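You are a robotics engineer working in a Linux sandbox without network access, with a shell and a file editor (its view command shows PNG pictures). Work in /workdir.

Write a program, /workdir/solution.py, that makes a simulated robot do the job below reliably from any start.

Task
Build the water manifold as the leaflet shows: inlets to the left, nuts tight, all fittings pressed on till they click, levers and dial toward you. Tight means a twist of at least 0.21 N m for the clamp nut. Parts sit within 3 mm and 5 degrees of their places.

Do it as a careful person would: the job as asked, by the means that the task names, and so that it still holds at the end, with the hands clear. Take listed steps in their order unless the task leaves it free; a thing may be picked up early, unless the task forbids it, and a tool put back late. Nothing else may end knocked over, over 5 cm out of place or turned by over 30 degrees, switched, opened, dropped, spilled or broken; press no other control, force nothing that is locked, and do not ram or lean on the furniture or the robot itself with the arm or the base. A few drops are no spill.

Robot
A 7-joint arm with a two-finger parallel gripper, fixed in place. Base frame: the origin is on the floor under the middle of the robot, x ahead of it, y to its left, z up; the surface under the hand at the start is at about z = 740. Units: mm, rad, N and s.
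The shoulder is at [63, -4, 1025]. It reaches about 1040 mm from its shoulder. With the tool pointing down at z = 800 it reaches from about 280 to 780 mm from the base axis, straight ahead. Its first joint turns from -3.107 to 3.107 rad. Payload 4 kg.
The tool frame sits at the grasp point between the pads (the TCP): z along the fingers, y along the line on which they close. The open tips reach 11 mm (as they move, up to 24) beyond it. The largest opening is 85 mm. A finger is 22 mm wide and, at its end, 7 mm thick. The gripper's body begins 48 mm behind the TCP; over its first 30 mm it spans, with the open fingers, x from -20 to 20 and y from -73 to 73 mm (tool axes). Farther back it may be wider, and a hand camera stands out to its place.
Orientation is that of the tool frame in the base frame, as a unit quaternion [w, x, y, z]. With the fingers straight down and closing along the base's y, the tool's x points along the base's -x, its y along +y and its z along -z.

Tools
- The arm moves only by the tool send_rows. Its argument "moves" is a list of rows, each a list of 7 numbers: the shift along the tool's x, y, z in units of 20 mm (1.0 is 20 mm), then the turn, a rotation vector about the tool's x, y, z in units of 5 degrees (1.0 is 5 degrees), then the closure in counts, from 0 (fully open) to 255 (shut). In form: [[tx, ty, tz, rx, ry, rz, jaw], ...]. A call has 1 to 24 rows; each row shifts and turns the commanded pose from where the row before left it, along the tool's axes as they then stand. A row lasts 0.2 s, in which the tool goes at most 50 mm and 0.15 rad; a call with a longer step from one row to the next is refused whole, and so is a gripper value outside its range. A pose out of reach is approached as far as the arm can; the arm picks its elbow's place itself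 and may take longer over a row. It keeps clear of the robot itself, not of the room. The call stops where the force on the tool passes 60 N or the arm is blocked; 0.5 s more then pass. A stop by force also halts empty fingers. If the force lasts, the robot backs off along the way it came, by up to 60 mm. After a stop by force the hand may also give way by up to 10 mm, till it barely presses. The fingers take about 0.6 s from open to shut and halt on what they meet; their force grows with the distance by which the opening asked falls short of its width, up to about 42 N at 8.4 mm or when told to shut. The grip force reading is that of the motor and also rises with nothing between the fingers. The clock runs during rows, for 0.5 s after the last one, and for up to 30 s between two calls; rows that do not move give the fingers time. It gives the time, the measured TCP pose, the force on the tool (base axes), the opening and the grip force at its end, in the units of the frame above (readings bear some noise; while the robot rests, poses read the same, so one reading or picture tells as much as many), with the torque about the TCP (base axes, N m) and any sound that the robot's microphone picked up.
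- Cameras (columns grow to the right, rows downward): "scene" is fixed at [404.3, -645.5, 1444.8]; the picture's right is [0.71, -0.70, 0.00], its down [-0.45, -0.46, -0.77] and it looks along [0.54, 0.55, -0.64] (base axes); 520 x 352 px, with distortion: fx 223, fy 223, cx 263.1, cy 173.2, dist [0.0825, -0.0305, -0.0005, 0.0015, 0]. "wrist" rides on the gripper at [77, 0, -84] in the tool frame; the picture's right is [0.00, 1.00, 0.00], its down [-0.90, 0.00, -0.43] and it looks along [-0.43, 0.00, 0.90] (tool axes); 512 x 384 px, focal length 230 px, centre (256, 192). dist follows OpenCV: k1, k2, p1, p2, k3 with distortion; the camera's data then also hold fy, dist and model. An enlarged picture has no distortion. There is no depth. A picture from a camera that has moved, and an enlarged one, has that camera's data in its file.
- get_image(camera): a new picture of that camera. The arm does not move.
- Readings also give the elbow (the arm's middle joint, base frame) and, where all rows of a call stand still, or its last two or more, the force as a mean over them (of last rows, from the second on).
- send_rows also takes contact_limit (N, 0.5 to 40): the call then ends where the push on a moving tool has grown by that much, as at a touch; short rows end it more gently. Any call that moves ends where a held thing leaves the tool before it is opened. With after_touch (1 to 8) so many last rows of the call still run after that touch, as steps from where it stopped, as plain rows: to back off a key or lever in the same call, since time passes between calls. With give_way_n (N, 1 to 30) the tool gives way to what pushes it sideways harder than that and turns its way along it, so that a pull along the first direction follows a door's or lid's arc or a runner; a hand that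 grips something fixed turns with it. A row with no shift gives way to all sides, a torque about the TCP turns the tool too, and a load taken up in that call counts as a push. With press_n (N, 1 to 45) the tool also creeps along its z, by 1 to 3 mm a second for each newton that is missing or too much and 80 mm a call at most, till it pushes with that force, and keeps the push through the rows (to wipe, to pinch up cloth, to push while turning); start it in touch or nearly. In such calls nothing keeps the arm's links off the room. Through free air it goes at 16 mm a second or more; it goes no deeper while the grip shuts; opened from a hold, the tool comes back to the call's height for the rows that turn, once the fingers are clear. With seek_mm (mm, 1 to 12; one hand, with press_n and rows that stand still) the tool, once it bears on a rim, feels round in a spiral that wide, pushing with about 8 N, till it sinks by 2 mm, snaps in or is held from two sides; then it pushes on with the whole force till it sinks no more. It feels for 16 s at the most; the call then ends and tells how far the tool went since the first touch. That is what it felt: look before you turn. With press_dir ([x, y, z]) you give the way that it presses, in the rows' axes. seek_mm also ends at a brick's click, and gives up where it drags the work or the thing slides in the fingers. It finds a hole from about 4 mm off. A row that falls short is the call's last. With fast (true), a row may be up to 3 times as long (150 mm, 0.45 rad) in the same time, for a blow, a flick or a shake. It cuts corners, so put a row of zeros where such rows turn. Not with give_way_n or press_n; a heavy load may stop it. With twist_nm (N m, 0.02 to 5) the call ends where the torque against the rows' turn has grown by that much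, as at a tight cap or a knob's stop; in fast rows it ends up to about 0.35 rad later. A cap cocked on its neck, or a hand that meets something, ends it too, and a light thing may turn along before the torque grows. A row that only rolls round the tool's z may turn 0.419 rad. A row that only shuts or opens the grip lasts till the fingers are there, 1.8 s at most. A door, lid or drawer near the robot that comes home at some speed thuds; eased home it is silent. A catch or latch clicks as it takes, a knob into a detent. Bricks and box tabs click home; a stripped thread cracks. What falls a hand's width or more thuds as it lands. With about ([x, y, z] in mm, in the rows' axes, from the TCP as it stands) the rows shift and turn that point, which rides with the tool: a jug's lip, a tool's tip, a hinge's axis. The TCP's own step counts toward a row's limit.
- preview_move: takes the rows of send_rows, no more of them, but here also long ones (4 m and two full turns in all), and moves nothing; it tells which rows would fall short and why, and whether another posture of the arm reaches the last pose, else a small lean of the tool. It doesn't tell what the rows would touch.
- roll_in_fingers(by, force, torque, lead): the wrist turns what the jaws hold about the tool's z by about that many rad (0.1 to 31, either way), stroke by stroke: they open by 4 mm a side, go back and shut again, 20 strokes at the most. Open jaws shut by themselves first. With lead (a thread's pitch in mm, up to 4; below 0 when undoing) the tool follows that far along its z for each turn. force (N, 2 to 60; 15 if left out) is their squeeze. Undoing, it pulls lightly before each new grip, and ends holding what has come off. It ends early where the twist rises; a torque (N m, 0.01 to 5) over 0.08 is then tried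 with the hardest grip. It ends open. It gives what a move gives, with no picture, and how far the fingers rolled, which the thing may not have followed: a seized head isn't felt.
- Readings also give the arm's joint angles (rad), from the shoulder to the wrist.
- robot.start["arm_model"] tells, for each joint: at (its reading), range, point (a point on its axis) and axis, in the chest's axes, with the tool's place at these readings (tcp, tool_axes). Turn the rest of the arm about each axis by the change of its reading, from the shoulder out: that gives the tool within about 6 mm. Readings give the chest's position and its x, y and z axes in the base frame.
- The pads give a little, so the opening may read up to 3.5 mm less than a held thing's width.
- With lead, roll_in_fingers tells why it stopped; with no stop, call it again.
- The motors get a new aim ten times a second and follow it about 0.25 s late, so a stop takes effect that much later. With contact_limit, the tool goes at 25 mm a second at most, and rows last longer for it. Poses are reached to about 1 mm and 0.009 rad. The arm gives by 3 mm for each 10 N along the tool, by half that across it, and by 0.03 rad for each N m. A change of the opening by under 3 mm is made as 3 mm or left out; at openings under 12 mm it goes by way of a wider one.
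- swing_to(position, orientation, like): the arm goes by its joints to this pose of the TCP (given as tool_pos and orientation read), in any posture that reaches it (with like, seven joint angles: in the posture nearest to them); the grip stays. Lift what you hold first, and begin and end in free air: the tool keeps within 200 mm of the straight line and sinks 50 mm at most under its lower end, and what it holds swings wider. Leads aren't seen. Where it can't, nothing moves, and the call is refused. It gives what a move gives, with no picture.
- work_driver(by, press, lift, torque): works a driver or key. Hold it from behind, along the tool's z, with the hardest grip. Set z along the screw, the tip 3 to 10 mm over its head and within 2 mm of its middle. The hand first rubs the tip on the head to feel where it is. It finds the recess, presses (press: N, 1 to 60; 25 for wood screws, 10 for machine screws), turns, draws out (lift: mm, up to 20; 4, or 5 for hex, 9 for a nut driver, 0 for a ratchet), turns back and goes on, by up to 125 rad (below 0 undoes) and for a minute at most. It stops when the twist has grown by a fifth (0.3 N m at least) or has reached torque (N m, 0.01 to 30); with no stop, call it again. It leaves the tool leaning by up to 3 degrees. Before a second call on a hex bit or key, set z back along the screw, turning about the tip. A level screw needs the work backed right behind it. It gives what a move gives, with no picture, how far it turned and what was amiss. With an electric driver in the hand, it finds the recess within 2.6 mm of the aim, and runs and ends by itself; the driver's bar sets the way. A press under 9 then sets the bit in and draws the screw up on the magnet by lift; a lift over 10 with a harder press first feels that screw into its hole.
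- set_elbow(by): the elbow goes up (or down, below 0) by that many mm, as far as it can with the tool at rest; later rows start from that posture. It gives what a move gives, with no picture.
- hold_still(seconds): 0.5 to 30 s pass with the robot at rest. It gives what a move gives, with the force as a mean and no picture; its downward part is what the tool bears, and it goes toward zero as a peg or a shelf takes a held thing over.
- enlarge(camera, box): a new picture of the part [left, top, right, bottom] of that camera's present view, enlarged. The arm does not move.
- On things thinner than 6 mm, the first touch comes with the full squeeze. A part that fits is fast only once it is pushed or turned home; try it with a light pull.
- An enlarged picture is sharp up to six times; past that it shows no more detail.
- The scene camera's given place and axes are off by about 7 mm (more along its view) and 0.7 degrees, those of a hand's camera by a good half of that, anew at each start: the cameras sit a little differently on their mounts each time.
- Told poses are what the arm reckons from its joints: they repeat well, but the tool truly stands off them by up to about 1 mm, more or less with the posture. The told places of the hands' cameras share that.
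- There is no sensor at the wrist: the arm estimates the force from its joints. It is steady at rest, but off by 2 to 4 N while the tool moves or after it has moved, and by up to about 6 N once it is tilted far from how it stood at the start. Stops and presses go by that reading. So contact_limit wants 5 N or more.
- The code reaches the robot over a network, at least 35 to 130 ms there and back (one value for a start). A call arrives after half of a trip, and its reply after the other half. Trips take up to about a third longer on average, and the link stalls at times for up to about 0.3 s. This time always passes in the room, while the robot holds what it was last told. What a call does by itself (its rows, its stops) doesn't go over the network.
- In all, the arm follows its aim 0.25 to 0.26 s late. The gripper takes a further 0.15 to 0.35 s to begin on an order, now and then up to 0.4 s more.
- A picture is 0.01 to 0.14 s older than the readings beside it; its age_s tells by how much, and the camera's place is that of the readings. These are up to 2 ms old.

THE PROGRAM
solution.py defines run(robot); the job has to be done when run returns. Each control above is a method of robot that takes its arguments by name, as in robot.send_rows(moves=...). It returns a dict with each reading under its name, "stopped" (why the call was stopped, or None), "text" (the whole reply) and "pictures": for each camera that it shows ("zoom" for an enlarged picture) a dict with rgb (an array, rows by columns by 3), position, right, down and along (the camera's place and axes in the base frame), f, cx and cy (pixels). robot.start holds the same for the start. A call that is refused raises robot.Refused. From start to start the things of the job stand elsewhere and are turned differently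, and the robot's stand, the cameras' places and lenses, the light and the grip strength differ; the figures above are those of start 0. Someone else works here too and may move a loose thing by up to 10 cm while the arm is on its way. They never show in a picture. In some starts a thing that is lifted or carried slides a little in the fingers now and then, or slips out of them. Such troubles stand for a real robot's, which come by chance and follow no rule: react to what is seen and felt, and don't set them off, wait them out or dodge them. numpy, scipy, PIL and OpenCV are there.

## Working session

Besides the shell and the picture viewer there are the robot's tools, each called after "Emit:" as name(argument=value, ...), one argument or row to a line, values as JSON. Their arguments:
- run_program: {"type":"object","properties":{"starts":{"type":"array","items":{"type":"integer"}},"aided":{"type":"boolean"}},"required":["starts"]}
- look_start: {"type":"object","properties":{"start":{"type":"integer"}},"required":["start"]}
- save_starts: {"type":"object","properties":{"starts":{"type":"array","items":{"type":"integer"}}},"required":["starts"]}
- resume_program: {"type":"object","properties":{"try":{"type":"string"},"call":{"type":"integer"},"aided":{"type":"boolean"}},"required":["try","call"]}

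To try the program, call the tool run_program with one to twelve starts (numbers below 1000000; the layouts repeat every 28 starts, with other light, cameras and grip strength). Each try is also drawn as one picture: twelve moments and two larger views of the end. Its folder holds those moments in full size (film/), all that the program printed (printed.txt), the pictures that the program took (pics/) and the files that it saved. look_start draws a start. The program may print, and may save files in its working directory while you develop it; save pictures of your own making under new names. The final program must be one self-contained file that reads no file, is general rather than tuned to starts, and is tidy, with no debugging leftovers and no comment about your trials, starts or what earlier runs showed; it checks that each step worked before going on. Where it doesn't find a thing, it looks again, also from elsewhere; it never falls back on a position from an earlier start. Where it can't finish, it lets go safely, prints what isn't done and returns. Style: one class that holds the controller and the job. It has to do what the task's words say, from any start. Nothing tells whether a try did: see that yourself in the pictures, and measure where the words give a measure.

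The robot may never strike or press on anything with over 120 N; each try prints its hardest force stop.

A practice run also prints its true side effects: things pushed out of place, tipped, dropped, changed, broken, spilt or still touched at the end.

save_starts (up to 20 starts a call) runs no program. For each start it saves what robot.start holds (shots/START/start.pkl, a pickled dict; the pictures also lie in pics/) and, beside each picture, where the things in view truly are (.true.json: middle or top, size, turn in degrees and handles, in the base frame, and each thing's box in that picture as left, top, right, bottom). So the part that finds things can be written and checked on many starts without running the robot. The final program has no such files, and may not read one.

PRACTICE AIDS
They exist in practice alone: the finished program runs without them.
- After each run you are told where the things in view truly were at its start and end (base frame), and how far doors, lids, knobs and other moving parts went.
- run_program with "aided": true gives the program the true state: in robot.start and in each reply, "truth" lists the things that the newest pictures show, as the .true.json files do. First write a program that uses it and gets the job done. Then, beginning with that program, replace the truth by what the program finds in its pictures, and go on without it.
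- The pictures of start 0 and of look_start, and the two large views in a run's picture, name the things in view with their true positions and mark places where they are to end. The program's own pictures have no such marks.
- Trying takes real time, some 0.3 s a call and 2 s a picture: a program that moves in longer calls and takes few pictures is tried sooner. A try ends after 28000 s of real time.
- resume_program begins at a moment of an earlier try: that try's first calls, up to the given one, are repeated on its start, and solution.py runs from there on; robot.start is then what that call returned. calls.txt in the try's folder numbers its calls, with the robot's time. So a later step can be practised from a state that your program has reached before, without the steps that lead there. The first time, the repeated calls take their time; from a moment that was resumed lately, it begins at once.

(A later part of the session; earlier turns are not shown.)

Emit:
run_program(
  starts=[123,124,125,126,127,128,129,130,131,132,133,134],
)

```text
start 123: the program ran to its end; ended at 1995 s after 1187 calls; force stops 0; side effects: none; picture: runs/048_start123/film.png
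truly, at the start (base frame, mm): red manifold bar middle [767.0, 78.0, 762.0], turned -104.0 degrees; blue manifold bar middle [673.0, 55.0, 762.0], turned 91.0 degrees; clamp strap middle [640.0, 417.0, 745.0], turned 69.0 degrees; clamp strap middle [693.0, -306.0, 745.0], turned 90.0 degrees; red push-fit valve middle [451.0, 394.0, 751.0], turned 114.0 degrees; red push-fit valve middle [550.0, 354.0, 751.0], turned 23.0 degrees; white stop cap middle [573.0, 480.0, 753.0], turned -83.0 degrees; red push-fit valve middle [747.0, 552.0, 751.0], turned -171.0 degrees; red push-fit valve middle [817.0, 391.0, 751.0], turned -76.0 degrees; white stop cap middle [670.0, 525.0, 753.0], turned 125.0 degrees; blue push-fit valve middle [464.0, -469.0, 751.0], turned -65.0 degrees; blue push-fit valve middle [546.0, -335.0, 751.0], turned 95.0 degrees; blue push-fit valve middle [458.0, -125.0, 751.0], turned 164.0 degrees; pressure gauge middle [572.0, -221.0, 751.0], turned 127.0 degrees; blue push-fit valve middle [608.0, -487.0, 751.0], turned 120.0 degrees; blue push-fit valve middle [804.0, -169.0, 751.0], turned 96.0 degrees
truly, at the end (base frame, mm): red manifold bar middle [600.0, 63.0, 786.0], turned -90.0 degrees; blue manifold bar middle [519.0, 62.0, 786.0], turned -90.0 degrees; clamp strap middle [561.0, 200.0, 795.0], turned 0.0 degrees; clamp strap middle [560.0, -100.0, 795.0], turned 180.0 degrees; red push-fit valve middle [594.0, 116.0, 822.0], turned -91.0 degrees; red push-fit valve middle [594.0, 160.0, 822.0], turned -89.0 degrees; white stop cap middle [600.0, 72.0, 806.0], turned -19.0 degrees; red push-fit valve middle [594.0, -16.0, 822.0], turned -91.0 degrees; red push-fit valve middle [594.0, 28.0, 822.0], turned -91.0 degrees; white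 stop cap middle [600.0, -60.0, 806.0], turned 180.0 degrees; blue push-fit valve middle [513.0, -17.0, 822.0], turned -90.0 degrees; blue push-fit valve middle [513.0, 71.0, 822.0], turned -90.0 degrees; blue push-fit valve middle [513.0, 159.0, 822.0], turned -90.0 degrees; pressure gauge middle [519.0, 27.0, 827.0], turned -90.0 degrees; blue push-fit valve middle [513.0, -61.0, 822.0], turned -91.0 degrees; blue push-fit valve middle [513.0, 115.0, 822.0], turned -90.0 degrees

start 124: the program ran to its end; ended at 2015 s after 1167 calls; force stops 0; side effects: none; picture: runs/048_start124/film.png
truly, at the start (base frame, mm): red manifold bar middle [629.0, -41.0, 762.0], turned -92.0 degrees; blue manifold bar middle [566.0, -71.0, 762.0], turned -90.0 degrees; clamp strap middle [658.0, 250.0, 745.0], turned -57.0 degrees; clamp strap middle [760.0, -426.0, 745.0], turned -69.0 degrees; red push-fit valve middle [506.0, 392.0, 751.0], turned -132.0 degrees; red push-fit valve middle [508.0, 162.0, 751.0], turned -76.0 degrees; white stop cap middle [433.0, 252.0, 753.0], turned 162.0 degrees; red push-fit valve middle [375.0, 316.0, 751.0], turned 4.0 degrees; red push-fit valve middle [324.0, 114.0, 751.0], turned 175.0 degrees; white stop cap middle [441.0, 175.0, 753.0], turned 145.0 degrees; blue push-fit valve middle [639.0, -366.0, 751.0], turned -20.0 degrees; blue push-fit valve middle [324.0, -313.0, 751.0], turned -96.0 degrees; blue push-fit valve middle [536.0, -597.0, 751.0], turned -30.0 degrees; pressure gauge middle [345.0, -519.0, 751.0], turned 58.0 degrees; blue push-fit valve middle [383.0, -415.0, 751.0], turned 51.0 degrees; blue push-fit valve middle [522.0, -375.0, 751.0], turned -122.0 degrees
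truly, at the end (base frame, mm): red manifold bar middle [499.0, -88.0, 786.0], turned -90.0 degrees; blue manifold bar middle [420.0, -87.0, 786.0], turned -90.0 degrees; clamp strap middle [461.0, 50.0, 795.0], turned -180.0 degrees; clamp strap middle [461.0, -250.0, 795.0], turned 0.0 degrees; red push-fit valve middle [493.0, -167.0, 822.0], turned -90.0 degrees; red push-fit valve middle [493.0, -123.0, 822.0], turned -91.0 degrees; white stop cap middle [499.0, -211.0, 806.0], turned 102.0 degrees; red push-fit valve middle [493.0, -35.0, 823.0], turned -89.0 degrees; red push-fit valve middle [493.0, 9.0, 822.0], turned -90.0 degrees; white stop cap middle [499.0, -79.0, 806.0], turned 87.0 degrees; blue push-fit valve middle [413.0, -166.0, 822.0], turned -90.0 degrees; blue push-fit valve middle [413.0, 10.0, 822.0], turned -90.0 degrees; blue push-fit valve middle [413.0, -210.0, 822.0], turned -89.0 degrees; pressure gauge middle [420.0, -122.0, 827.0], turned -90.0 degrees; blue push-fit valve middle [413.0, -34.0, 822.0], turned -88.0 degrees; blue push-fit valve middle [413.0, -78.0, 822.0], turned -89.0 degrees

start 125: the program ran to its end; ended at 1925 s after 1098 calls; force stops 0; side effects: none; picture: runs/048_start125/film.png
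truly, at the start (base frame, mm): red manifold bar middle [327.0, 154.0, 762.0], turned -95.0 degrees; blue manifold bar middle [595.0, 27.0, 762.0], turned -86.0 degrees; clamp strap middle [758.0, 281.0, 745.0], turned -173.0 degrees; clamp strap middle [571.0, -324.0, 745.0], turned -102.0 degrees; red push-fit valve middle [577.0, 243.0, 751.0], turned -87.0 degrees; red push-fit valve middle [660.0, 349.0, 751.0], turned 1.0 degrees; white stop cap middle [722.0, 404.0, 753.0], turned 37.0 degrees; red push-fit valve middle [344.0, 389.0, 751.0], turned 89.0 degrees; red push-fit valve middle [403.0, 501.0, 751.0], turned -116.0 degrees; white stop cap middle [428.0, 419.0, 753.0], turned -177.0 degrees; blue push-fit valve middle [446.0, -210.0, 751.0], turned -69.0 degrees; blue push-fit valve middle [371.0, -191.0, 751.0], turned -16.0 degrees; blue push-fit valve middle [485.0, -449.0, 751.0], turned 126.0 degrees; pressure gauge middle [672.0, -162.0, 751.0], turned -26.0 degrees; blue push-fit valve middle [642.0, -389.0, 751.0], turned -137.0 degrees; blue push-fit valve middle [578.0, -522.0, 751.0], turned 5.0 degrees
truly, at the end (base frame, mm): red manifold bar middle [500.0, 13.0, 786.0], turned -90.0 degrees; blue manifold bar middle [419.0, 13.0, 786.0], turned -90.0 degrees; clamp strap middle [461.0, -150.0, 795.0], turned 180.0 degrees; clamp strap middle [461.0, 150.0, 795.0], turned 0.0 degrees; red push-fit valve middle [494.0, 110.0, 822.0], turned -90.0 degrees; red push-fit valve middle [494.0, 66.0, 822.0], turned -90.0 degrees; white stop cap middle [500.0, -110.0, 806.0], turned 97.0 degrees; red push-fit valve middle [494.0, -22.0, 822.0], turned -89.0 degrees; red push-fit valve middle [494.0, -66.0, 822.0], turned -90.0 degrees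; white stop cap middle [500.0, 22.0, 806.0], turned -119.0 degrees; blue push-fit valve middle [413.0, 66.0, 822.0], turned -90.0 degrees; blue push-fit valve middle [413.0, 111.0, 822.0], turned -90.0 degrees; blue push-fit valve middle [413.0, -66.0, 822.0], turned -90.0 degrees; pressure gauge middle [419.0, -22.0, 827.0], turned -90.0 degrees; blue push-fit valve middle [413.0, 23.0, 822.0], turned -91.0 degrees; blue push-fit valve middle [413.0, -110.0, 822.0], turned -90.0 degrees

start 126: the program ran to its end; ended at 565 s after 424 calls; force stops 0; side effects: none; picture: runs/048_start126/film.png
truly, at the start (base frame, mm): red manifold bar middle [637.0, -182.0, 762.0], turned -90.0 degrees; blue manifold bar middle [568.0, -197.0, 762.0], turned -90.0 degrees; clamp strap middle [523.0, 83.0, 745.0], turned -84.0 degrees; clamp strap middle [638.0, -636.0, 745.0], turned 16.0 degrees; red push-fit valve middle [740.0, 53.0, 751.0], turned 81.0 degrees; red push-fit valve middle [333.0, -16.0, 751.0], turned 129.0 degrees; white stop cap middle [673.0, 265.0, 753.0], turned 170.0 degrees; red push-fit valve middle [381.0, 91.0, 751.0], turned -156.0 degrees; red push-fit valve middle [685.0, 155.0, 751.0], turned 145.0 degrees; white stop cap middle [333.0, -101.0, 753.0], turned 139.0 degrees; blue push-fit valve middle [323.0, -411.0, 751.0], turned -134.0 degrees; blue push-fit valve middle [500.0, -637.0, 751.0], turned 1.0 degrees; blue push-fit valve middle [520.0, -479.0, 751.0], turned -171.0 degrees; pressure gauge middle [433.0, -431.0, 751.0], turned 84.0 degrees; blue push-fit valve middle [522.0, -407.0, 751.0], turned -97.0 degrees; blue push-fit valve middle [403.0, -661.0, 751.0], turned -96.0 degrees
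truly, at the end (base frame, mm): red manifold bar middle [500.0, -187.0, 786.0], turned -90.0 degrees; blue manifold bar middle [420.0, -188.0, 786.0], turned -90.0 degrees; clamp strap middle [461.0, -51.0, 795.0], turned 0.0 degrees; clamp strap middle [563.0, -284.0, 774.0], turned 3.0 degrees; red push-fit valve middle [740.0, 53.0, 751.0], turned 81.0 degrees; red push-fit valve middle [333.0, -16.0, 751.0], turned 129.0 degrees; white stop cap middle [673.0, 265.0, 753.0], turned 170.0 degrees; red push-fit valve middle [381.0, 91.0, 751.0], turned -156.0 degrees; red push-fit valve middle [685.0, 155.0, 751.0], turned 145.0 degrees; white stop cap middle [333.0, -101.0, 753.0], turned 139.0 degrees; blue push-fit valve middle [323.0, -411.0, 751.0], turned -134.0 degrees; blue push-fit valve middle [500.0, -637.0, 751.0], turned 1.0 degrees; blue push-fit valve middle [520.0, -479.0, 751.0], turned -171.0 degrees; pressure gauge middle [433.0, -431.0, 751.0], turned 84.0 degrees; blue push-fit valve middle [522.0, -407.0, 751.0], turned -97.0 degrees; blue push-fit valve middle [403.0, -661.0, 751.0], turned -96.0 degrees
Not finished: no strap can be taken from where it lies. Still to be put in: strap, nut, nut, red valve, red valve, red valve, red valve, cap, cap, blue valve, blue valve, blue valve, blue valve, blue valve, gauge

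start 127: the program ran to its end; ended at 2167 s after 1289 calls; force stops 0; side effects: none; picture: runs/048_start127/film.png
truly, at the start (base frame, mm): red manifold bar middle [578.0, 214.0, 762.0], turned 95.0 degrees; blue manifold bar middle [315.0, 165.0, 762.0], turned 89.0 degrees; clamp strap middle [517.0, 618.0, 745.0], turned -43.0 degrees; clamp strap middle [578.0, -188.0, 745.0], turned 23.0 degrees; red push-fit valve middle [394.0, 462.0, 751.0], turned 52.0 degrees; red push-fit valve middle [389.0, 591.0, 751.0], turned -126.0 degrees; white stop cap middle [661.0, 426.0, 753.0], turned -125.0 degrees; red push-fit valve middle [729.0, 567.0, 751.0], turned 86.0 degrees; red push-fit valve middle [559.0, 482.0, 751.0], turned -151.0 degrees; white stop cap middle [491.0, 485.0, 753.0], turned 176.0 degrees; blue push-fit valve middle [403.0, -8.0, 751.0], turned -95.0 degrees; blue push-fit valve middle [577.0, -90.0, 751.0], turned 0.0 degrees; blue push-fit valve middle [687.0, -302.0, 751.0], turned 174.0 degrees; pressure gauge middle [430.0, -180.0, 751.0], turned -107.0 degrees; blue push-fit valve middle [321.0, -152.0, 751.0], turned -98.0 degrees; blue push-fit valve middle [422.0, -88.0, 751.0], turned 178.0 degrees
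truly, at the end (base frame, mm): red manifold bar middle [500.0, 214.0, 786.0], turned -90.0 degrees; blue manifold bar middle [420.0, 214.0, 786.0], turned -90.0 degrees; clamp strap middle [461.0, 50.0, 795.0], turned 180.0 degrees; clamp strap middle [461.0, 350.0, 795.0], turned 0.0 degrees; red push-fit valve middle [494.0, 311.0, 822.0], turned -89.0 degrees; red push-fit valve middle [494.0, 179.0, 822.0], turned -89.0 degrees; white stop cap middle [500.0, 91.0, 806.0], turned -29.0 degrees; red push-fit valve middle [494.0, 135.0, 822.0], turned -90.0 degrees; red push-fit valve middle [494.0, 267.0, 822.0], turned -90.0 degrees; white stop cap middle [500.0, 223.0, 806.0], turned -124.0 degrees; blue push-fit valve middle [414.0, 223.0, 822.0], turned -89.0 degrees; blue push-fit valve middle [414.0, 311.0, 822.0], turned -89.0 degrees; blue push-fit valve middle [414.0, 267.0, 822.0], turned -89.0 degrees; pressure gauge middle [420.0, 179.0, 827.0], turned -90.0 degrees; blue push-fit valve middle [413.0, 91.0, 822.0], turned -90.0 degrees; blue push-fit valve middle [414.0, 135.0, 822.0], turned -89.0 degrees

start 128: the program ran to its end; ended at 2230 s after 1212 calls; force stops 0; side effects: none; picture: runs/048_start128/film.png
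truly, at the start (base frame, mm): red manifold bar middle [625.0, 3.0, 762.0], turned -90.0 degrees; blue manifold bar middle [568.0, 3.0, 762.0], turned -90.0 degrees; clamp strap middle [647.0, 371.0, 745.0], turned -57.0 degrees; clamp strap middle [605.0, -379.0, 745.0], turned 34.0 degrees; red push-fit valve middle [511.0, 386.0, 751.0], turned 19.0 degrees; red push-fit valve middle [352.0, 192.0, 751.0], turned 72.0 degrees; white stop cap middle [419.0, 227.0, 753.0], turned 80.0 degrees; red push-fit valve middle [545.0, 252.0, 751.0], turned 83.0 degrees; red push-fit valve middle [434.0, 540.0, 751.0], turned 87.0 degrees; white stop cap middle [332.0, 7.0, 753.0], turned 113.0 degrees; blue push-fit valve middle [381.0, -305.0, 751.0], turned -95.0 degrees; blue push-fit valve middle [683.0, -271.0, 751.0], turned -18.0 degrees; blue push-fit valve middle [543.0, -476.0, 751.0], turned -9.0 degrees; pressure gauge middle [442.0, -381.0, 751.0], turned 76.0 degrees; blue push-fit valve middle [570.0, -267.0, 751.0], turned 115.0 degrees; blue push-fit valve middle [329.0, -107.0, 751.0], turned -141.0 degrees
truly, at the end (base frame, mm): red manifold bar middle [500.0, 14.0, 786.0], turned -90.0 degrees; blue manifold bar middle [419.0, 14.0, 786.0], turned -90.0 degrees; clamp strap middle [460.0, -151.0, 795.0], turned 180.0 degrees; clamp strap middle [461.0, 149.0, 795.0], turned 0.0 degrees; red push-fit valve middle [494.0, 67.0, 822.0], turned -89.0 degrees; red push-fit valve middle [494.0, -21.0, 822.0], turned -90.0 degrees; white stop cap middle [500.0, -109.0, 806.0], turned 46.0 degrees; red push-fit valve middle [494.0, 111.0, 822.0], turned -91.0 degrees; red push-fit valve middle [494.0, -65.0, 822.0], turned -90.0 degrees; white stop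 cap middle [500.0, 23.0, 806.0], turned 178.0 degrees; blue push-fit valve middle [413.0, 23.0, 822.0], turned -90.0 degrees; blue push-fit valve middle [413.0, 111.0, 822.0], turned -91.0 degrees; blue push-fit valve middle [413.0, -109.0, 823.0], turned -90.0 degrees; pressure gauge middle [419.0, -21.0, 827.0], turned -90.0 degrees; blue push-fit valve middle [413.0, 67.0, 822.0], turned -90.0 degrees; blue push-fit valve middle [413.0, -65.0, 822.0], turned -91.0 degrees

start 129: the program ran to its end; ended at 1928 s after 1128 calls; force stops 0; side effects: none; picture: runs/048_start129/film.png
truly, at the start (base frame, mm): red manifold bar middle [618.0, -117.0, 762.0], turned -90.0 degrees; blue manifold bar middle [568.0, -97.0, 762.0], turned -90.0 degrees; clamp strap middle [566.0, 209.0, 745.0], turned 91.0 degrees; clamp strap middle [532.0, -472.0, 745.0], turned 173.0 degrees; red push-fit valve middle [323.0, 298.0, 751.0], turned 89.0 degrees; red push-fit valve middle [756.0, 141.0, 751.0], turned 23.0 degrees; white stop cap middle [415.0, 368.0, 753.0], turned -96.0 degrees; red push-fit valve middle [415.0, 203.0, 751.0], turned -75.0 degrees; red push-fit valve middle [760.0, 297.0, 751.0], turned 18.0 degrees; white stop cap middle [325.0, 59.0, 753.0], turned -126.0 degrees; blue push-fit valve middle [494.0, -393.0, 751.0], turned 116.0 degrees; blue push-fit valve middle [338.0, -331.0, 751.0], turned -40.0 degrees; blue push-fit valve middle [410.0, -451.0, 751.0], turned 158.0 degrees; pressure gauge middle [718.0, -429.0, 751.0], turned 5.0 degrees; blue push-fit valve middle [522.0, -587.0, 751.0], turned 179.0 degrees; blue push-fit valve middle [642.0, -384.0, 751.0], turned 106.0 degrees
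truly, at the end (base frame, mm): red manifold bar middle [501.0, -86.0, 786.0], turned -90.0 degrees; blue manifold bar middle [420.0, -87.0, 786.0], turned -90.0 degrees; clamp strap middle [461.0, 50.0, 795.0], turned -179.0 degrees; clamp strap middle [461.0, -250.0, 795.0], turned -180.0 degrees; red push-fit valve middle [494.0, 11.0, 822.0], turned -92.0 degrees; red push-fit valve middle [494.0, -121.0, 822.0], turned -91.0 degrees; white stop cap middle [501.0, -209.0, 806.0], turned -157.0 degrees; red push-fit valve middle [494.0, -33.0, 822.0], turned -91.0 degrees; red push-fit valve middle [494.0, -165.0, 822.0], turned -91.0 degrees; white stop cap middle [501.0, -77.0, 806.0], turned 172.0 degrees; blue push-fit valve middle [413.0, 10.0, 822.0], turned -90.0 degrees; blue push-fit valve middle [413.0, -166.0, 822.0], turned -91.0 degrees; blue push-fit valve middle [413.0, -34.0, 822.0], turned -89.0 degrees; pressure gauge middle [420.0, -122.0, 827.0], turned -90.0 degrees; blue push-fit valve middle [413.0, -78.0, 822.0], turned -89.0 degrees; blue push-fit valve middle [413.0, -210.0, 822.0], turned -89.0 degrees

start 130: the program ran to its end; ended at 2086 s after 1218 calls; force stops 0; side effects: none; picture: runs/048_start130/film.png
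truly, at the start (base frame, mm): red manifold bar middle [519.0, 430.0, 762.0], turned -43.0 degrees; blue manifold bar middle [470.0, 404.0, 762.0], turned -45.0 degrees; clamp strap middle [312.0, 771.0, 745.0], turned 99.0 degrees; clamp strap middle [708.0, 12.0, 745.0], turned 138.0 degrees; red push-fit valve middle [192.0, 499.0, 751.0], turned 107.0 degrees; red push-fit valve middle [35.0, 607.0, 751.0], turned -163.0 degrees; white stop cap middle [89.0, 537.0, 753.0], turned 178.0 degrees; red push-fit valve middle [154.0, 706.0, 751.0], turned -28.0 degrees; red push-fit valve middle [267.0, 311.0, 751.0], turned -151.0 degrees; white stop cap middle [257.0, 675.0, 753.0], turned -85.0 degrees; blue push-fit valve middle [385.0, 156.0, 751.0], turned -89.0 degrees; blue push-fit valve middle [591.0, 86.0, 751.0], turned -171.0 degrees; blue push-fit valve middle [628.0, 200.0, 751.0], turned 128.0 degrees; pressure gauge middle [835.0, 269.0, 751.0], turned 127.0 degrees; blue push-fit valve middle [342.0, 245.0, 752.0], turned 38.0 degrees; blue push-fit valve middle [567.0, -10.0, 751.0], turned 133.0 degrees
truly, at the end (base frame, mm): red manifold bar middle [416.0, 362.0, 786.0], turned -45.0 degrees; blue manifold bar middle [358.0, 307.0, 786.0], turned -45.0 degrees; clamp strap middle [503.0, 220.0, 795.0], turned 45.0 degrees; clamp strap middle [291.0, 431.0, 795.0], turned -135.0 degrees; red push-fit valve middle [343.0, 427.0, 822.0], turned -45.0 degrees; red push-fit valve middle [467.0, 302.0, 822.0], turned -44.0 degrees; white stop cap middle [503.0, 275.0, 806.0], turned 163.0 degrees; red push-fit valve middle [374.0, 395.0, 822.0], turned -45.0 degrees; red push-fit valve middle [436.0, 333.0, 822.0], turned -44.0 degrees; white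 stop cap middle [410.0, 369.0, 806.0], turned -103.0 degrees; blue push-fit valve middle [348.0, 308.0, 822.0], turned -44.0 degrees; blue push-fit valve middle [410.0, 246.0, 822.0], turned -45.0 degrees; blue push-fit valve middle [441.0, 215.0, 822.0], turned -45.0 degrees; pressure gauge middle [383.0, 282.0, 827.0], turned -45.0 degrees; blue push-fit valve middle [285.0, 371.0, 822.0], turned -46.0 degrees; blue push-fit valve middle [316.0, 340.0, 822.0], turned -45.0 degrees

start 131: the program ran to its end; ended at 2019 s after 1177 calls; force stops 0; side effects: none; picture: runs/048_start131/film.png
truly, at the start (base frame, mm): red manifold bar middle [652.0, 162.0, 762.0], turned 87.0 degrees; blue manifold bar middle [580.0, 93.0, 762.0], turned -91.0 degrees; clamp strap middle [596.0, 579.0, 745.0], turned -22.0 degrees; clamp strap middle [695.0, -107.0, 745.0], turned -57.0 degrees; red push-fit valve middle [658.0, 422.0, 751.0], turned -126.0 degrees; red push-fit valve middle [567.0, 487.0, 751.0], turned -143.0 degrees; white stop cap middle [595.0, 393.0, 753.0], turned -13.0 degrees; red push-fit valve middle [467.0, 421.0, 751.0], turned 99.0 degrees; red push-fit valve middle [349.0, 532.0, 751.0], turned 87.0 degrees; white stop cap middle [431.0, 494.0, 753.0], turned 133.0 degrees; blue push-fit valve middle [357.0, -349.0, 751.0], turned -176.0 degrees; blue push-fit valve middle [341.0, -36.0, 751.0], turned 155.0 degrees; blue push-fit valve middle [362.0, -198.0, 751.0], turned -80.0 degrees; pressure gauge middle [478.0, -316.0, 751.0], turned 6.0 degrees; blue push-fit valve middle [600.0, -269.0, 751.0], turned 62.0 degrees; blue push-fit valve middle [556.0, -186.0, 751.0], turned -63.0 degrees
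truly, at the end (base frame, mm): red manifold bar middle [501.0, 112.0, 786.0], turned -90.0 degrees; blue manifold bar middle [419.0, 113.0, 786.0], turned -90.0 degrees; clamp strap middle [461.0, -50.0, 795.0], turned 0.0 degrees; clamp strap middle [461.0, 250.0, 795.0], turned 0.0 degrees; red push-fit valve middle [494.0, 209.0, 822.0], turned -90.0 degrees; red push-fit valve middle [494.0, 33.0, 822.0], turned -91.0 degrees; white stop cap middle [501.0, 121.0, 806.0], turned 46.0 degrees; red push-fit valve middle [494.0, 78.0, 822.0], turned -92.0 degrees; red push-fit valve middle [494.0, 165.0, 822.0], turned -91.0 degrees; white stop cap middle [501.0, -11.0, 806.0], turned -136.0 degrees; blue push-fit valve middle [413.0, 122.0, 822.0], turned -91.0 degrees; blue push-fit valve middle [413.0, 34.0, 822.0], turned -90.0 degrees; blue push-fit valve middle [413.0, 166.0, 822.0], turned -90.0 degrees; pressure gauge middle [419.0, 78.0, 827.0], turned -90.0 degrees; blue push-fit valve middle [413.0, -11.0, 822.0], turned -89.0 degrees; blue push-fit valve middle [413.0, 209.0, 822.0], turned -89.0 degrees

start 132: the program ran to its end; ended at 1847 s after 1070 calls; force stops 0; side effects: none; picture: runs/048_start132/film.png
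truly, at the start (base frame, mm): red manifold bar middle [417.0, 563.0, 762.0], turned -51.0 degrees; blue manifold bar middle [385.0, 496.0, 762.0], turned -46.0 degrees; clamp strap middle [190.0, 781.0, 745.0], turned -138.0 degrees; clamp strap middle [655.0, 393.0, 745.0], turned 178.0 degrees; red push-fit valve middle [132.0, 449.0, 751.0], turned -170.0 degrees; red push-fit valve middle [18.0, 724.0, 751.0], turned 39.0 degrees; white stop cap middle [-17.0, 651.0, 753.0], turned 22.0 degrees; red push-fit valve middle [23.0, 832.0, 751.0], turned 110.0 degrees; red push-fit valve middle [123.0, 581.0, 751.0], turned -168.0 degrees; white stop cap middle [136.0, 664.0, 753.0], turned -90.0 degrees; blue push-fit valve middle [549.0, 207.0, 751.0], turned 138.0 degrees; blue push-fit valve middle [717.0, 150.0, 751.0], turned -133.0 degrees; blue push-fit valve middle [660.0, 208.0, 751.0], turned -107.0 degrees; pressure gauge middle [413.0, 172.0, 751.0], turned -49.0 degrees; blue push-fit valve middle [485.0, 276.0, 753.0], turned -59.0 degrees; blue push-fit valve middle [573.0, 128.0, 751.0], turned -131.0 degrees
truly, at the end (base frame, mm): red manifold bar middle [345.0, 433.0, 786.0], turned -45.0 degrees; blue manifold bar middle [288.0, 376.0, 786.0], turned -45.0 degrees; clamp strap middle [432.0, 290.0, 795.0], turned -135.0 degrees; clamp strap middle [220.0, 503.0, 795.0], turned -134.0 degrees; red push-fit valve middle [303.0, 466.0, 822.0], turned -47.0 degrees; red push-fit valve middle [272.0, 497.0, 822.0], turned -45.0 degrees; white stop cap middle [432.0, 346.0, 806.0], turned 130.0 degrees; red push-fit valve middle [397.0, 373.0, 822.0], turned -45.0 degrees; red push-fit valve middle [366.0, 404.0, 822.0], turned -47.0 degrees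; white stop cap middle [339.0, 440.0, 806.0], turned 15.0 degrees; blue push-fit valve middle [246.0, 410.0, 822.0], turned -47.0 degrees; blue push-fit valve middle [370.0, 285.0, 822.0], turned -47.0 degrees; blue push-fit valve middle [339.0, 316.0, 822.0], turned -45.0 degrees; pressure gauge middle [313.0, 352.0, 827.0], turned -45.0 degrees; blue push-fit valve middle [215.0, 441.0, 822.0], turned -46.0 degrees; blue push-fit valve middle [277.0, 379.0, 822.0], turned -47.0 degrees

start 133: the program ran to its end; ended at 1981 s after 1181 calls; force stops 0; side effects: none; picture: runs/048_start133/film.png
truly, at the start (base frame, mm): red manifold bar middle [545.0, 410.0, 762.0], turned 134.0 degrees; blue manifold bar middle [505.0, 378.0, 762.0], turned -45.0 degrees; clamp strap middle [26.0, 563.0, 745.0], turned -46.0 degrees; clamp strap middle [865.0, 151.0, 745.0], turned 56.0 degrees; red push-fit valve middle [205.0, 367.0, 751.0], turned -18.0 degrees; red push-fit valve middle [112.0, 562.0, 751.0], turned 134.0 degrees; white stop cap middle [62.0, 676.0, 753.0], turned 27.0 degrees; red push-fit valve middle [248.0, 637.0, 751.0], turned -143.0 degrees; red push-fit valve middle [289.0, 553.0, 751.0], turned -64.0 degrees; white stop cap middle [428.0, 718.0, 753.0], turned -62.0 degrees; blue push-fit valve middle [496.0, 56.0, 751.0], turned 109.0 degrees; blue push-fit valve middle [733.0, 240.0, 751.0], turned -140.0 degrees; blue push-fit valve middle [641.0, 5.0, 751.0], turned -102.0 degrees; pressure gauge middle [699.0, 68.0, 751.0], turned -135.0 degrees; blue push-fit valve middle [652.0, 162.0, 751.0], turned -26.0 degrees; blue push-fit valve middle [722.0, -69.0, 751.0], turned -113.0 degrees
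truly, at the end (base frame, mm): red manifold bar middle [415.0, 364.0, 786.0], turned -45.0 degrees; blue manifold bar middle [358.0, 307.0, 786.0], turned -45.0 degrees; clamp strap middle [291.0, 432.0, 795.0], turned -135.0 degrees; clamp strap middle [503.0, 219.0, 795.0], turned 45.0 degrees; red push-fit valve middle [435.0, 335.0, 822.0], turned -44.0 degrees; red push-fit valve middle [373.0, 397.0, 822.0], turned -43.0 degrees; white stop cap middle [408.0, 370.0, 806.0], turned 14.0 degrees; red push-fit valve middle [466.0, 304.0, 822.0], turned -46.0 degrees; red push-fit valve middle [342.0, 428.0, 822.0], turned -43.0 degrees; white stop cap middle [502.0, 277.0, 806.0], turned -106.0 degrees; blue push-fit valve middle [316.0, 340.0, 822.0], turned -45.0 degrees; blue push-fit valve middle [409.0, 246.0, 822.0], turned -44.0 degrees; blue push-fit valve middle [285.0, 371.0, 822.0], turned -46.0 degrees; pressure gauge middle [383.0, 282.0, 827.0], turned -46.0 degrees; blue push-fit valve middle [347.0, 309.0, 822.0], turned -45.0 degrees; blue push-fit valve middle [440.0, 215.0, 822.0], turned -44.0 degrees

start 134: the program ran to its end; ended at 1892 s after 1087 calls; force stops 0; side effects: none; picture: runs/048_start134/film.png
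truly, at the start (base frame, mm): red manifold bar middle [492.0, 577.0, 762.0], turned -36.0 degrees; blue manifold bar middle [491.0, 463.0, 762.0], turned -43.0 degrees; clamp strap middle [284.0, 749.0, 745.0], turned -28.0 degrees; clamp strap middle [743.0, 431.0, 745.0], turned 52.0 degrees; red push-fit valve middle [213.0, 694.0, 751.0], turned 162.0 degrees; red push-fit valve middle [53.0, 634.0, 751.0], turned 44.0 degrees; white stop cap middle [153.0, 462.0, 753.0], turned -30.0 degrees; red push-fit valve middle [234.0, 359.0, 751.0], turned 10.0 degrees; red push-fit valve middle [96.0, 711.0, 751.0], turned 79.0 degrees; white stop cap middle [146.0, 590.0, 753.0], turned -4.0 degrees; blue push-fit valve middle [449.0, 216.0, 753.0], turned -128.0 degrees; blue push-fit valve middle [712.0, 108.0, 751.0], turned -139.0 degrees; blue push-fit valve middle [817.0, 181.0, 751.0], turned 130.0 degrees; pressure gauge middle [631.0, 31.0, 751.0], turned -18.0 degrees; blue push-fit valve middle [730.0, 203.0, 751.0], turned -115.0 degrees; blue push-fit valve middle [533.0, 129.0, 751.0], turned -102.0 degrees
truly, at the end (base frame, mm): red manifold bar middle [415.0, 434.0, 786.0], turned -45.0 degrees; blue manifold bar middle [359.0, 377.0, 786.0], turned -45.0 degrees; clamp strap middle [502.0, 291.0, 795.0], turned -135.0 degrees; clamp strap middle [290.0, 502.0, 795.0], turned 45.0 degrees; red push-fit valve middle [467.0, 374.0, 822.0], turned -44.0 degrees; red push-fit valve middle [373.0, 467.0, 822.0], turned -45.0 degrees; white stop cap middle [409.0, 440.0, 806.0], turned -46.0 degrees; red push-fit valve middle [342.0, 498.0, 822.0], turned -45.0 degrees; red push-fit valve middle [436.0, 405.0, 822.0], turned -46.0 degrees; white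 stop cap middle [502.0, 347.0, 806.0], turned -17.0 degrees; blue push-fit valve middle [317.0, 410.0, 822.0], turned -44.0 degrees; blue push-fit valve middle [410.0, 317.0, 822.0], turned -47.0 degrees; blue push-fit valve middle [441.0, 286.0, 822.0], turned -45.0 degrees; pressure gauge middle [383.0, 352.0, 827.0], turned -45.0 degrees; blue push-fit valve middle [348.0, 379.0, 822.0], turned -46.0 degrees; blue push-fit valve middle [285.0, 441.0, 822.0], turned -45.0 degrees
```

```bash
cd /workdir; for d in runs/048_*; do echo "$d: $(cat $d/printed.txt | tail -2 | cut -c1-200)"; done; ls runs/048_start126 runs/048_start126/film; ls runs/048_start126/pics | tail -30
```

```text
runs/048_start123: 
runs/048_start124: 
runs/048_start125: 
runs/048_start126: Not finished: no strap can be taken from where it lies. Still to be put in: strap, nut, nut, red valve, red valve, red valve, red valve, cap, cap, blue valve, blue valve, blue valve, blue valve, blue 
runs/048_start127: 
runs/048_start128: 
runs/048_start129: 
runs/048_start130: 
runs/048_start131: 
runs/048_start132: 
runs/048_start133: 
runs/048_start134: 
runs/048_start126:
calls.txt
film
film.png
pics
printed.txt
solution.py

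runs/048_start126/film:
00_0s.png
01_27s.png
02_57s.png
03_91s.png
04_114s.png
05_143s.png
06_191s.png
07_238s.png
08_300s.png
09_376s.png
10_466s.png
11_565s.png
436_zoom.json
436_zoom.png
440_wrist.json
440_wrist.png
441_zoom.json
441_zoom.png
442_zoom.json
442_zoom.png
448_wrist.json
448_wrist.png
449_zoom.json
449_zoom.png
452_wrist.json
452_wrist.png
453_zoom.json
453_zoom.png
454_zoom.json
454_zoom.png
456_wrist.json
456_wrist.png
457_zoom.json
457_zoom.png
458_zoom.json
458_zoom.png
460_wrist.json
460_wrist.png
461_zoom.json
461_zoom.png
462_zoom.json
462_zoom.png
```

View /workdir/runs/048_start126/film.png

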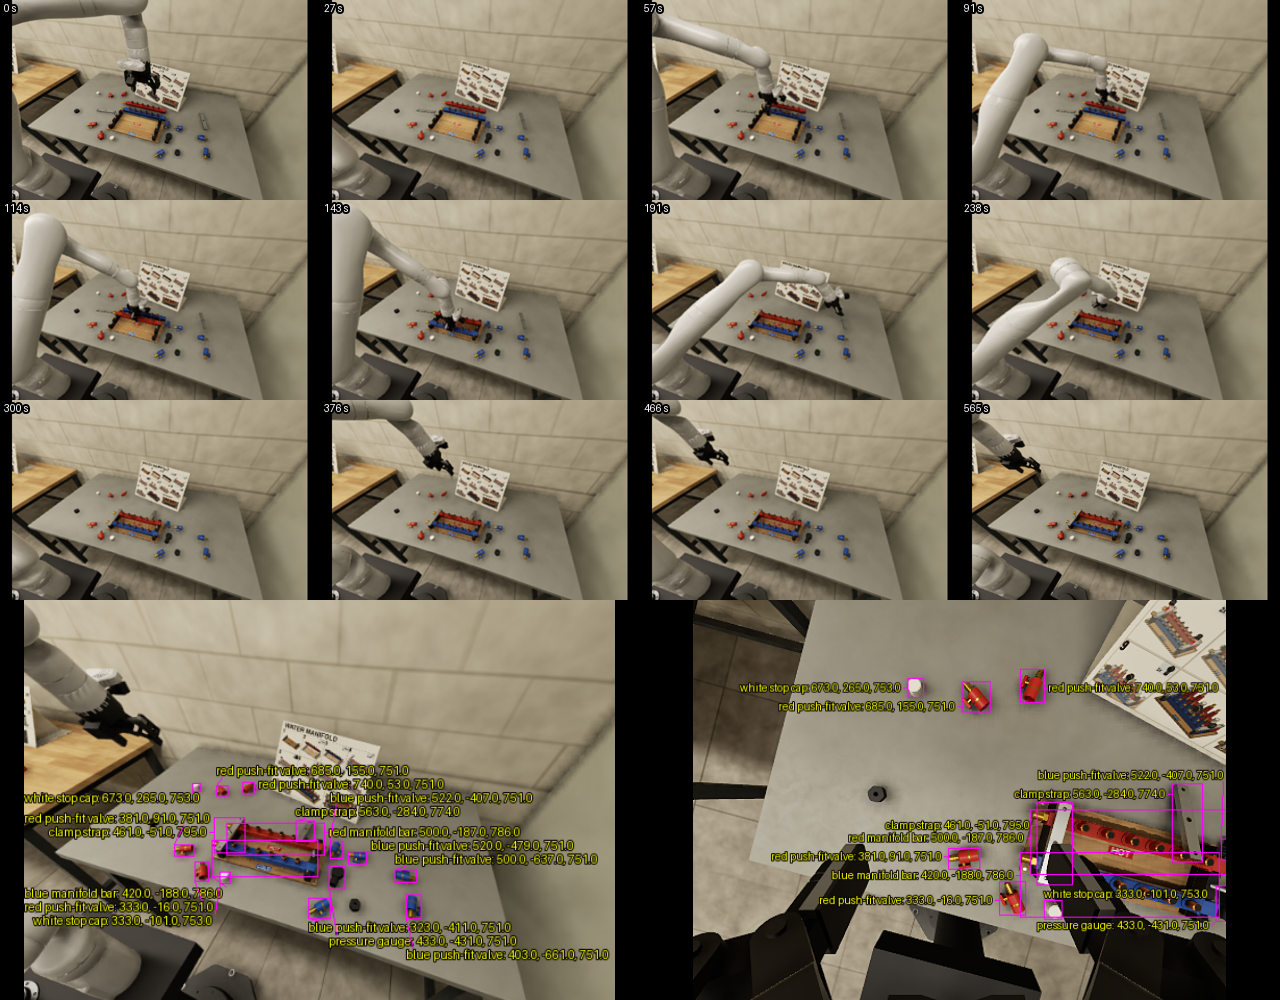

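```bash
cd /workdir; awk '$0 ~ /./' runs/048_start126/calls.txt | sed -n 150,260p | cut -c1-170; wc -l dev/*.py | tail -40
```

```text
150 223.1 s send_rows
151 224.1 s send_rows
152 225.4 s send_rows
153 226.8 s send_rows
154 230.0 s send_rows
155 233.1 s send_rows
156 234.1 s send_rows
157 234.1 s get_image
158 234.2 s enlarge
159 235.2 s send_rows
160 236.8 s send_rows
161 238.3 s send_rows
162 239.4 s send_rows
163 240.8 s send_rows
164 241.9 s send_rows
165 242.8 s send_rows
166 245.7 s send_rows
167 245.8 s get_image
168 245.8 s enlarge
169 246.7 s send_rows
170 247.8 s send_rows
171 248.8 s send_rows
172 249.7 s send_rows
173 250.7 s send_rows
174 253.4 s send_rows
175 254.4 s send_rows
176 255.5 s send_rows
177 256.9 s send_rows
178 259.8 s send_rows
179 261.4 s send_rows
180 264.1 s send_rows
181 264.2 s get_image
182 264.2 s enlarge
183 264.3 s enlarge
184 266.7 s send_rows
185 266.7 s get_image
186 266.8 s enlarge
187 266.8 s enlarge
188 271.0 s send_rows
189 271.1 s get_image
190 271.1 s enlarge
191 271.2 s enlarge
192 276.4 s send_rows
193 278.9 s send_rows
194 279.0 s get_image
195 279.1 s enlarge
196 279.1 s enlarge
197 282.3 s send_rows
198 282.4 s get_image
199 282.4 s enlarge
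200 282.5 s enlarge
201 285.6 s send_rows
202 285.7 s get_image
203 285.7 s enlarge
204 285.8 s enlarge
205 289.0 s send_rows
206 292.1 s send_rows
207 293.9 s send_rows
208 295.4 s set_elbow
209 296.4 s send_rows
210 296.4 s get_image
211 296.5 s enlarge
212 296.6 s enlarge
213 299.7 s send_rows
214 299.8 s get_image
215 299.8 s enlarge
216 299.9 s enlarge
217 305.7 s send_rows
218 309.0 s send_rows
219 312.0 s send_rows
220 312.0 s get_image
221 312.1 s enlarge
222 312.1 s enlarge
223 315.1 s send_rows
224 315.1 s get_image
225 315.2 s enlarge
226 315.3 s enlarge
227 318.2 s send_rows
228 318.3 s get_image
229 318.3 s enlarge
230 318.4 s enlarge
231 321.2 s send_rows
232 321.2 s get_image
233 321.3 s enlarge
234 321.3 s enlarge
235 324.1 s send_rows
236 324.1 s get_image
237 324.2 s enlarge
238 324.3 s enlarge
239 327.0 s send_rows
240 327.9 s set_elbow
241 328.8 s send_rows
242 328.9 s get_image
243 328.9 s enlarge
244 329.0 s enlarge
245 337.6 s send_rows
246 340.9 s send_rows
247 344.8 s send_rows
248 347.1 s send_rows
249 347.2 s get_image
250 347.2 s enlarge
251 352.1 s send_rows
252 354.6 s send_rows
253 354.7 s get_image
254 354.7 s enlarge
255 354.8 s enlarge
256 357.2 s send_rows
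257 357.2 s get_image
258 357.3 s enlarge
259 357.3 s enlarge
260 361.0 s send_rows
    11 dev/acc.py
    67 dev/arm.py
    78 dev/base.py
    25 dev/d1.py
    63 dev/d2.py
    15 dev/d3.py
    66 dev/devlog.py
    42 dev/dims.py
    15 dev/e1.py
    33 dev/e2.py
     9 dev/e3.py
    20 dev/e4.py
    25 dev/e5.py
    20 dev/e6.py
    20 dev/e7.py
     8 dev/ed.py
    43 dev/exp.py
  1781 dev/final_034.py
  1919 dev/final_042.py
  1960 dev/final_045.py
  1995 dev/final_047.py
   171 dev/find.py
   117 dev/find_old.py
   258 dev/geo.py
     6 dev/head.py
    30 dev/lay.py
  1282 dev/main.py
    56 dev/mc.py
    13 dev/mont.py
   240 dev/parts.py
    27 dev/replay.py
    21 dev/rp2.py
    29 dev/rp3.py
    35 dev/t1.py
     9 dev/t2.py
    35 dev/t3.py
    32 dev/tri.py
    39 dev/why.py
 10615 total
```

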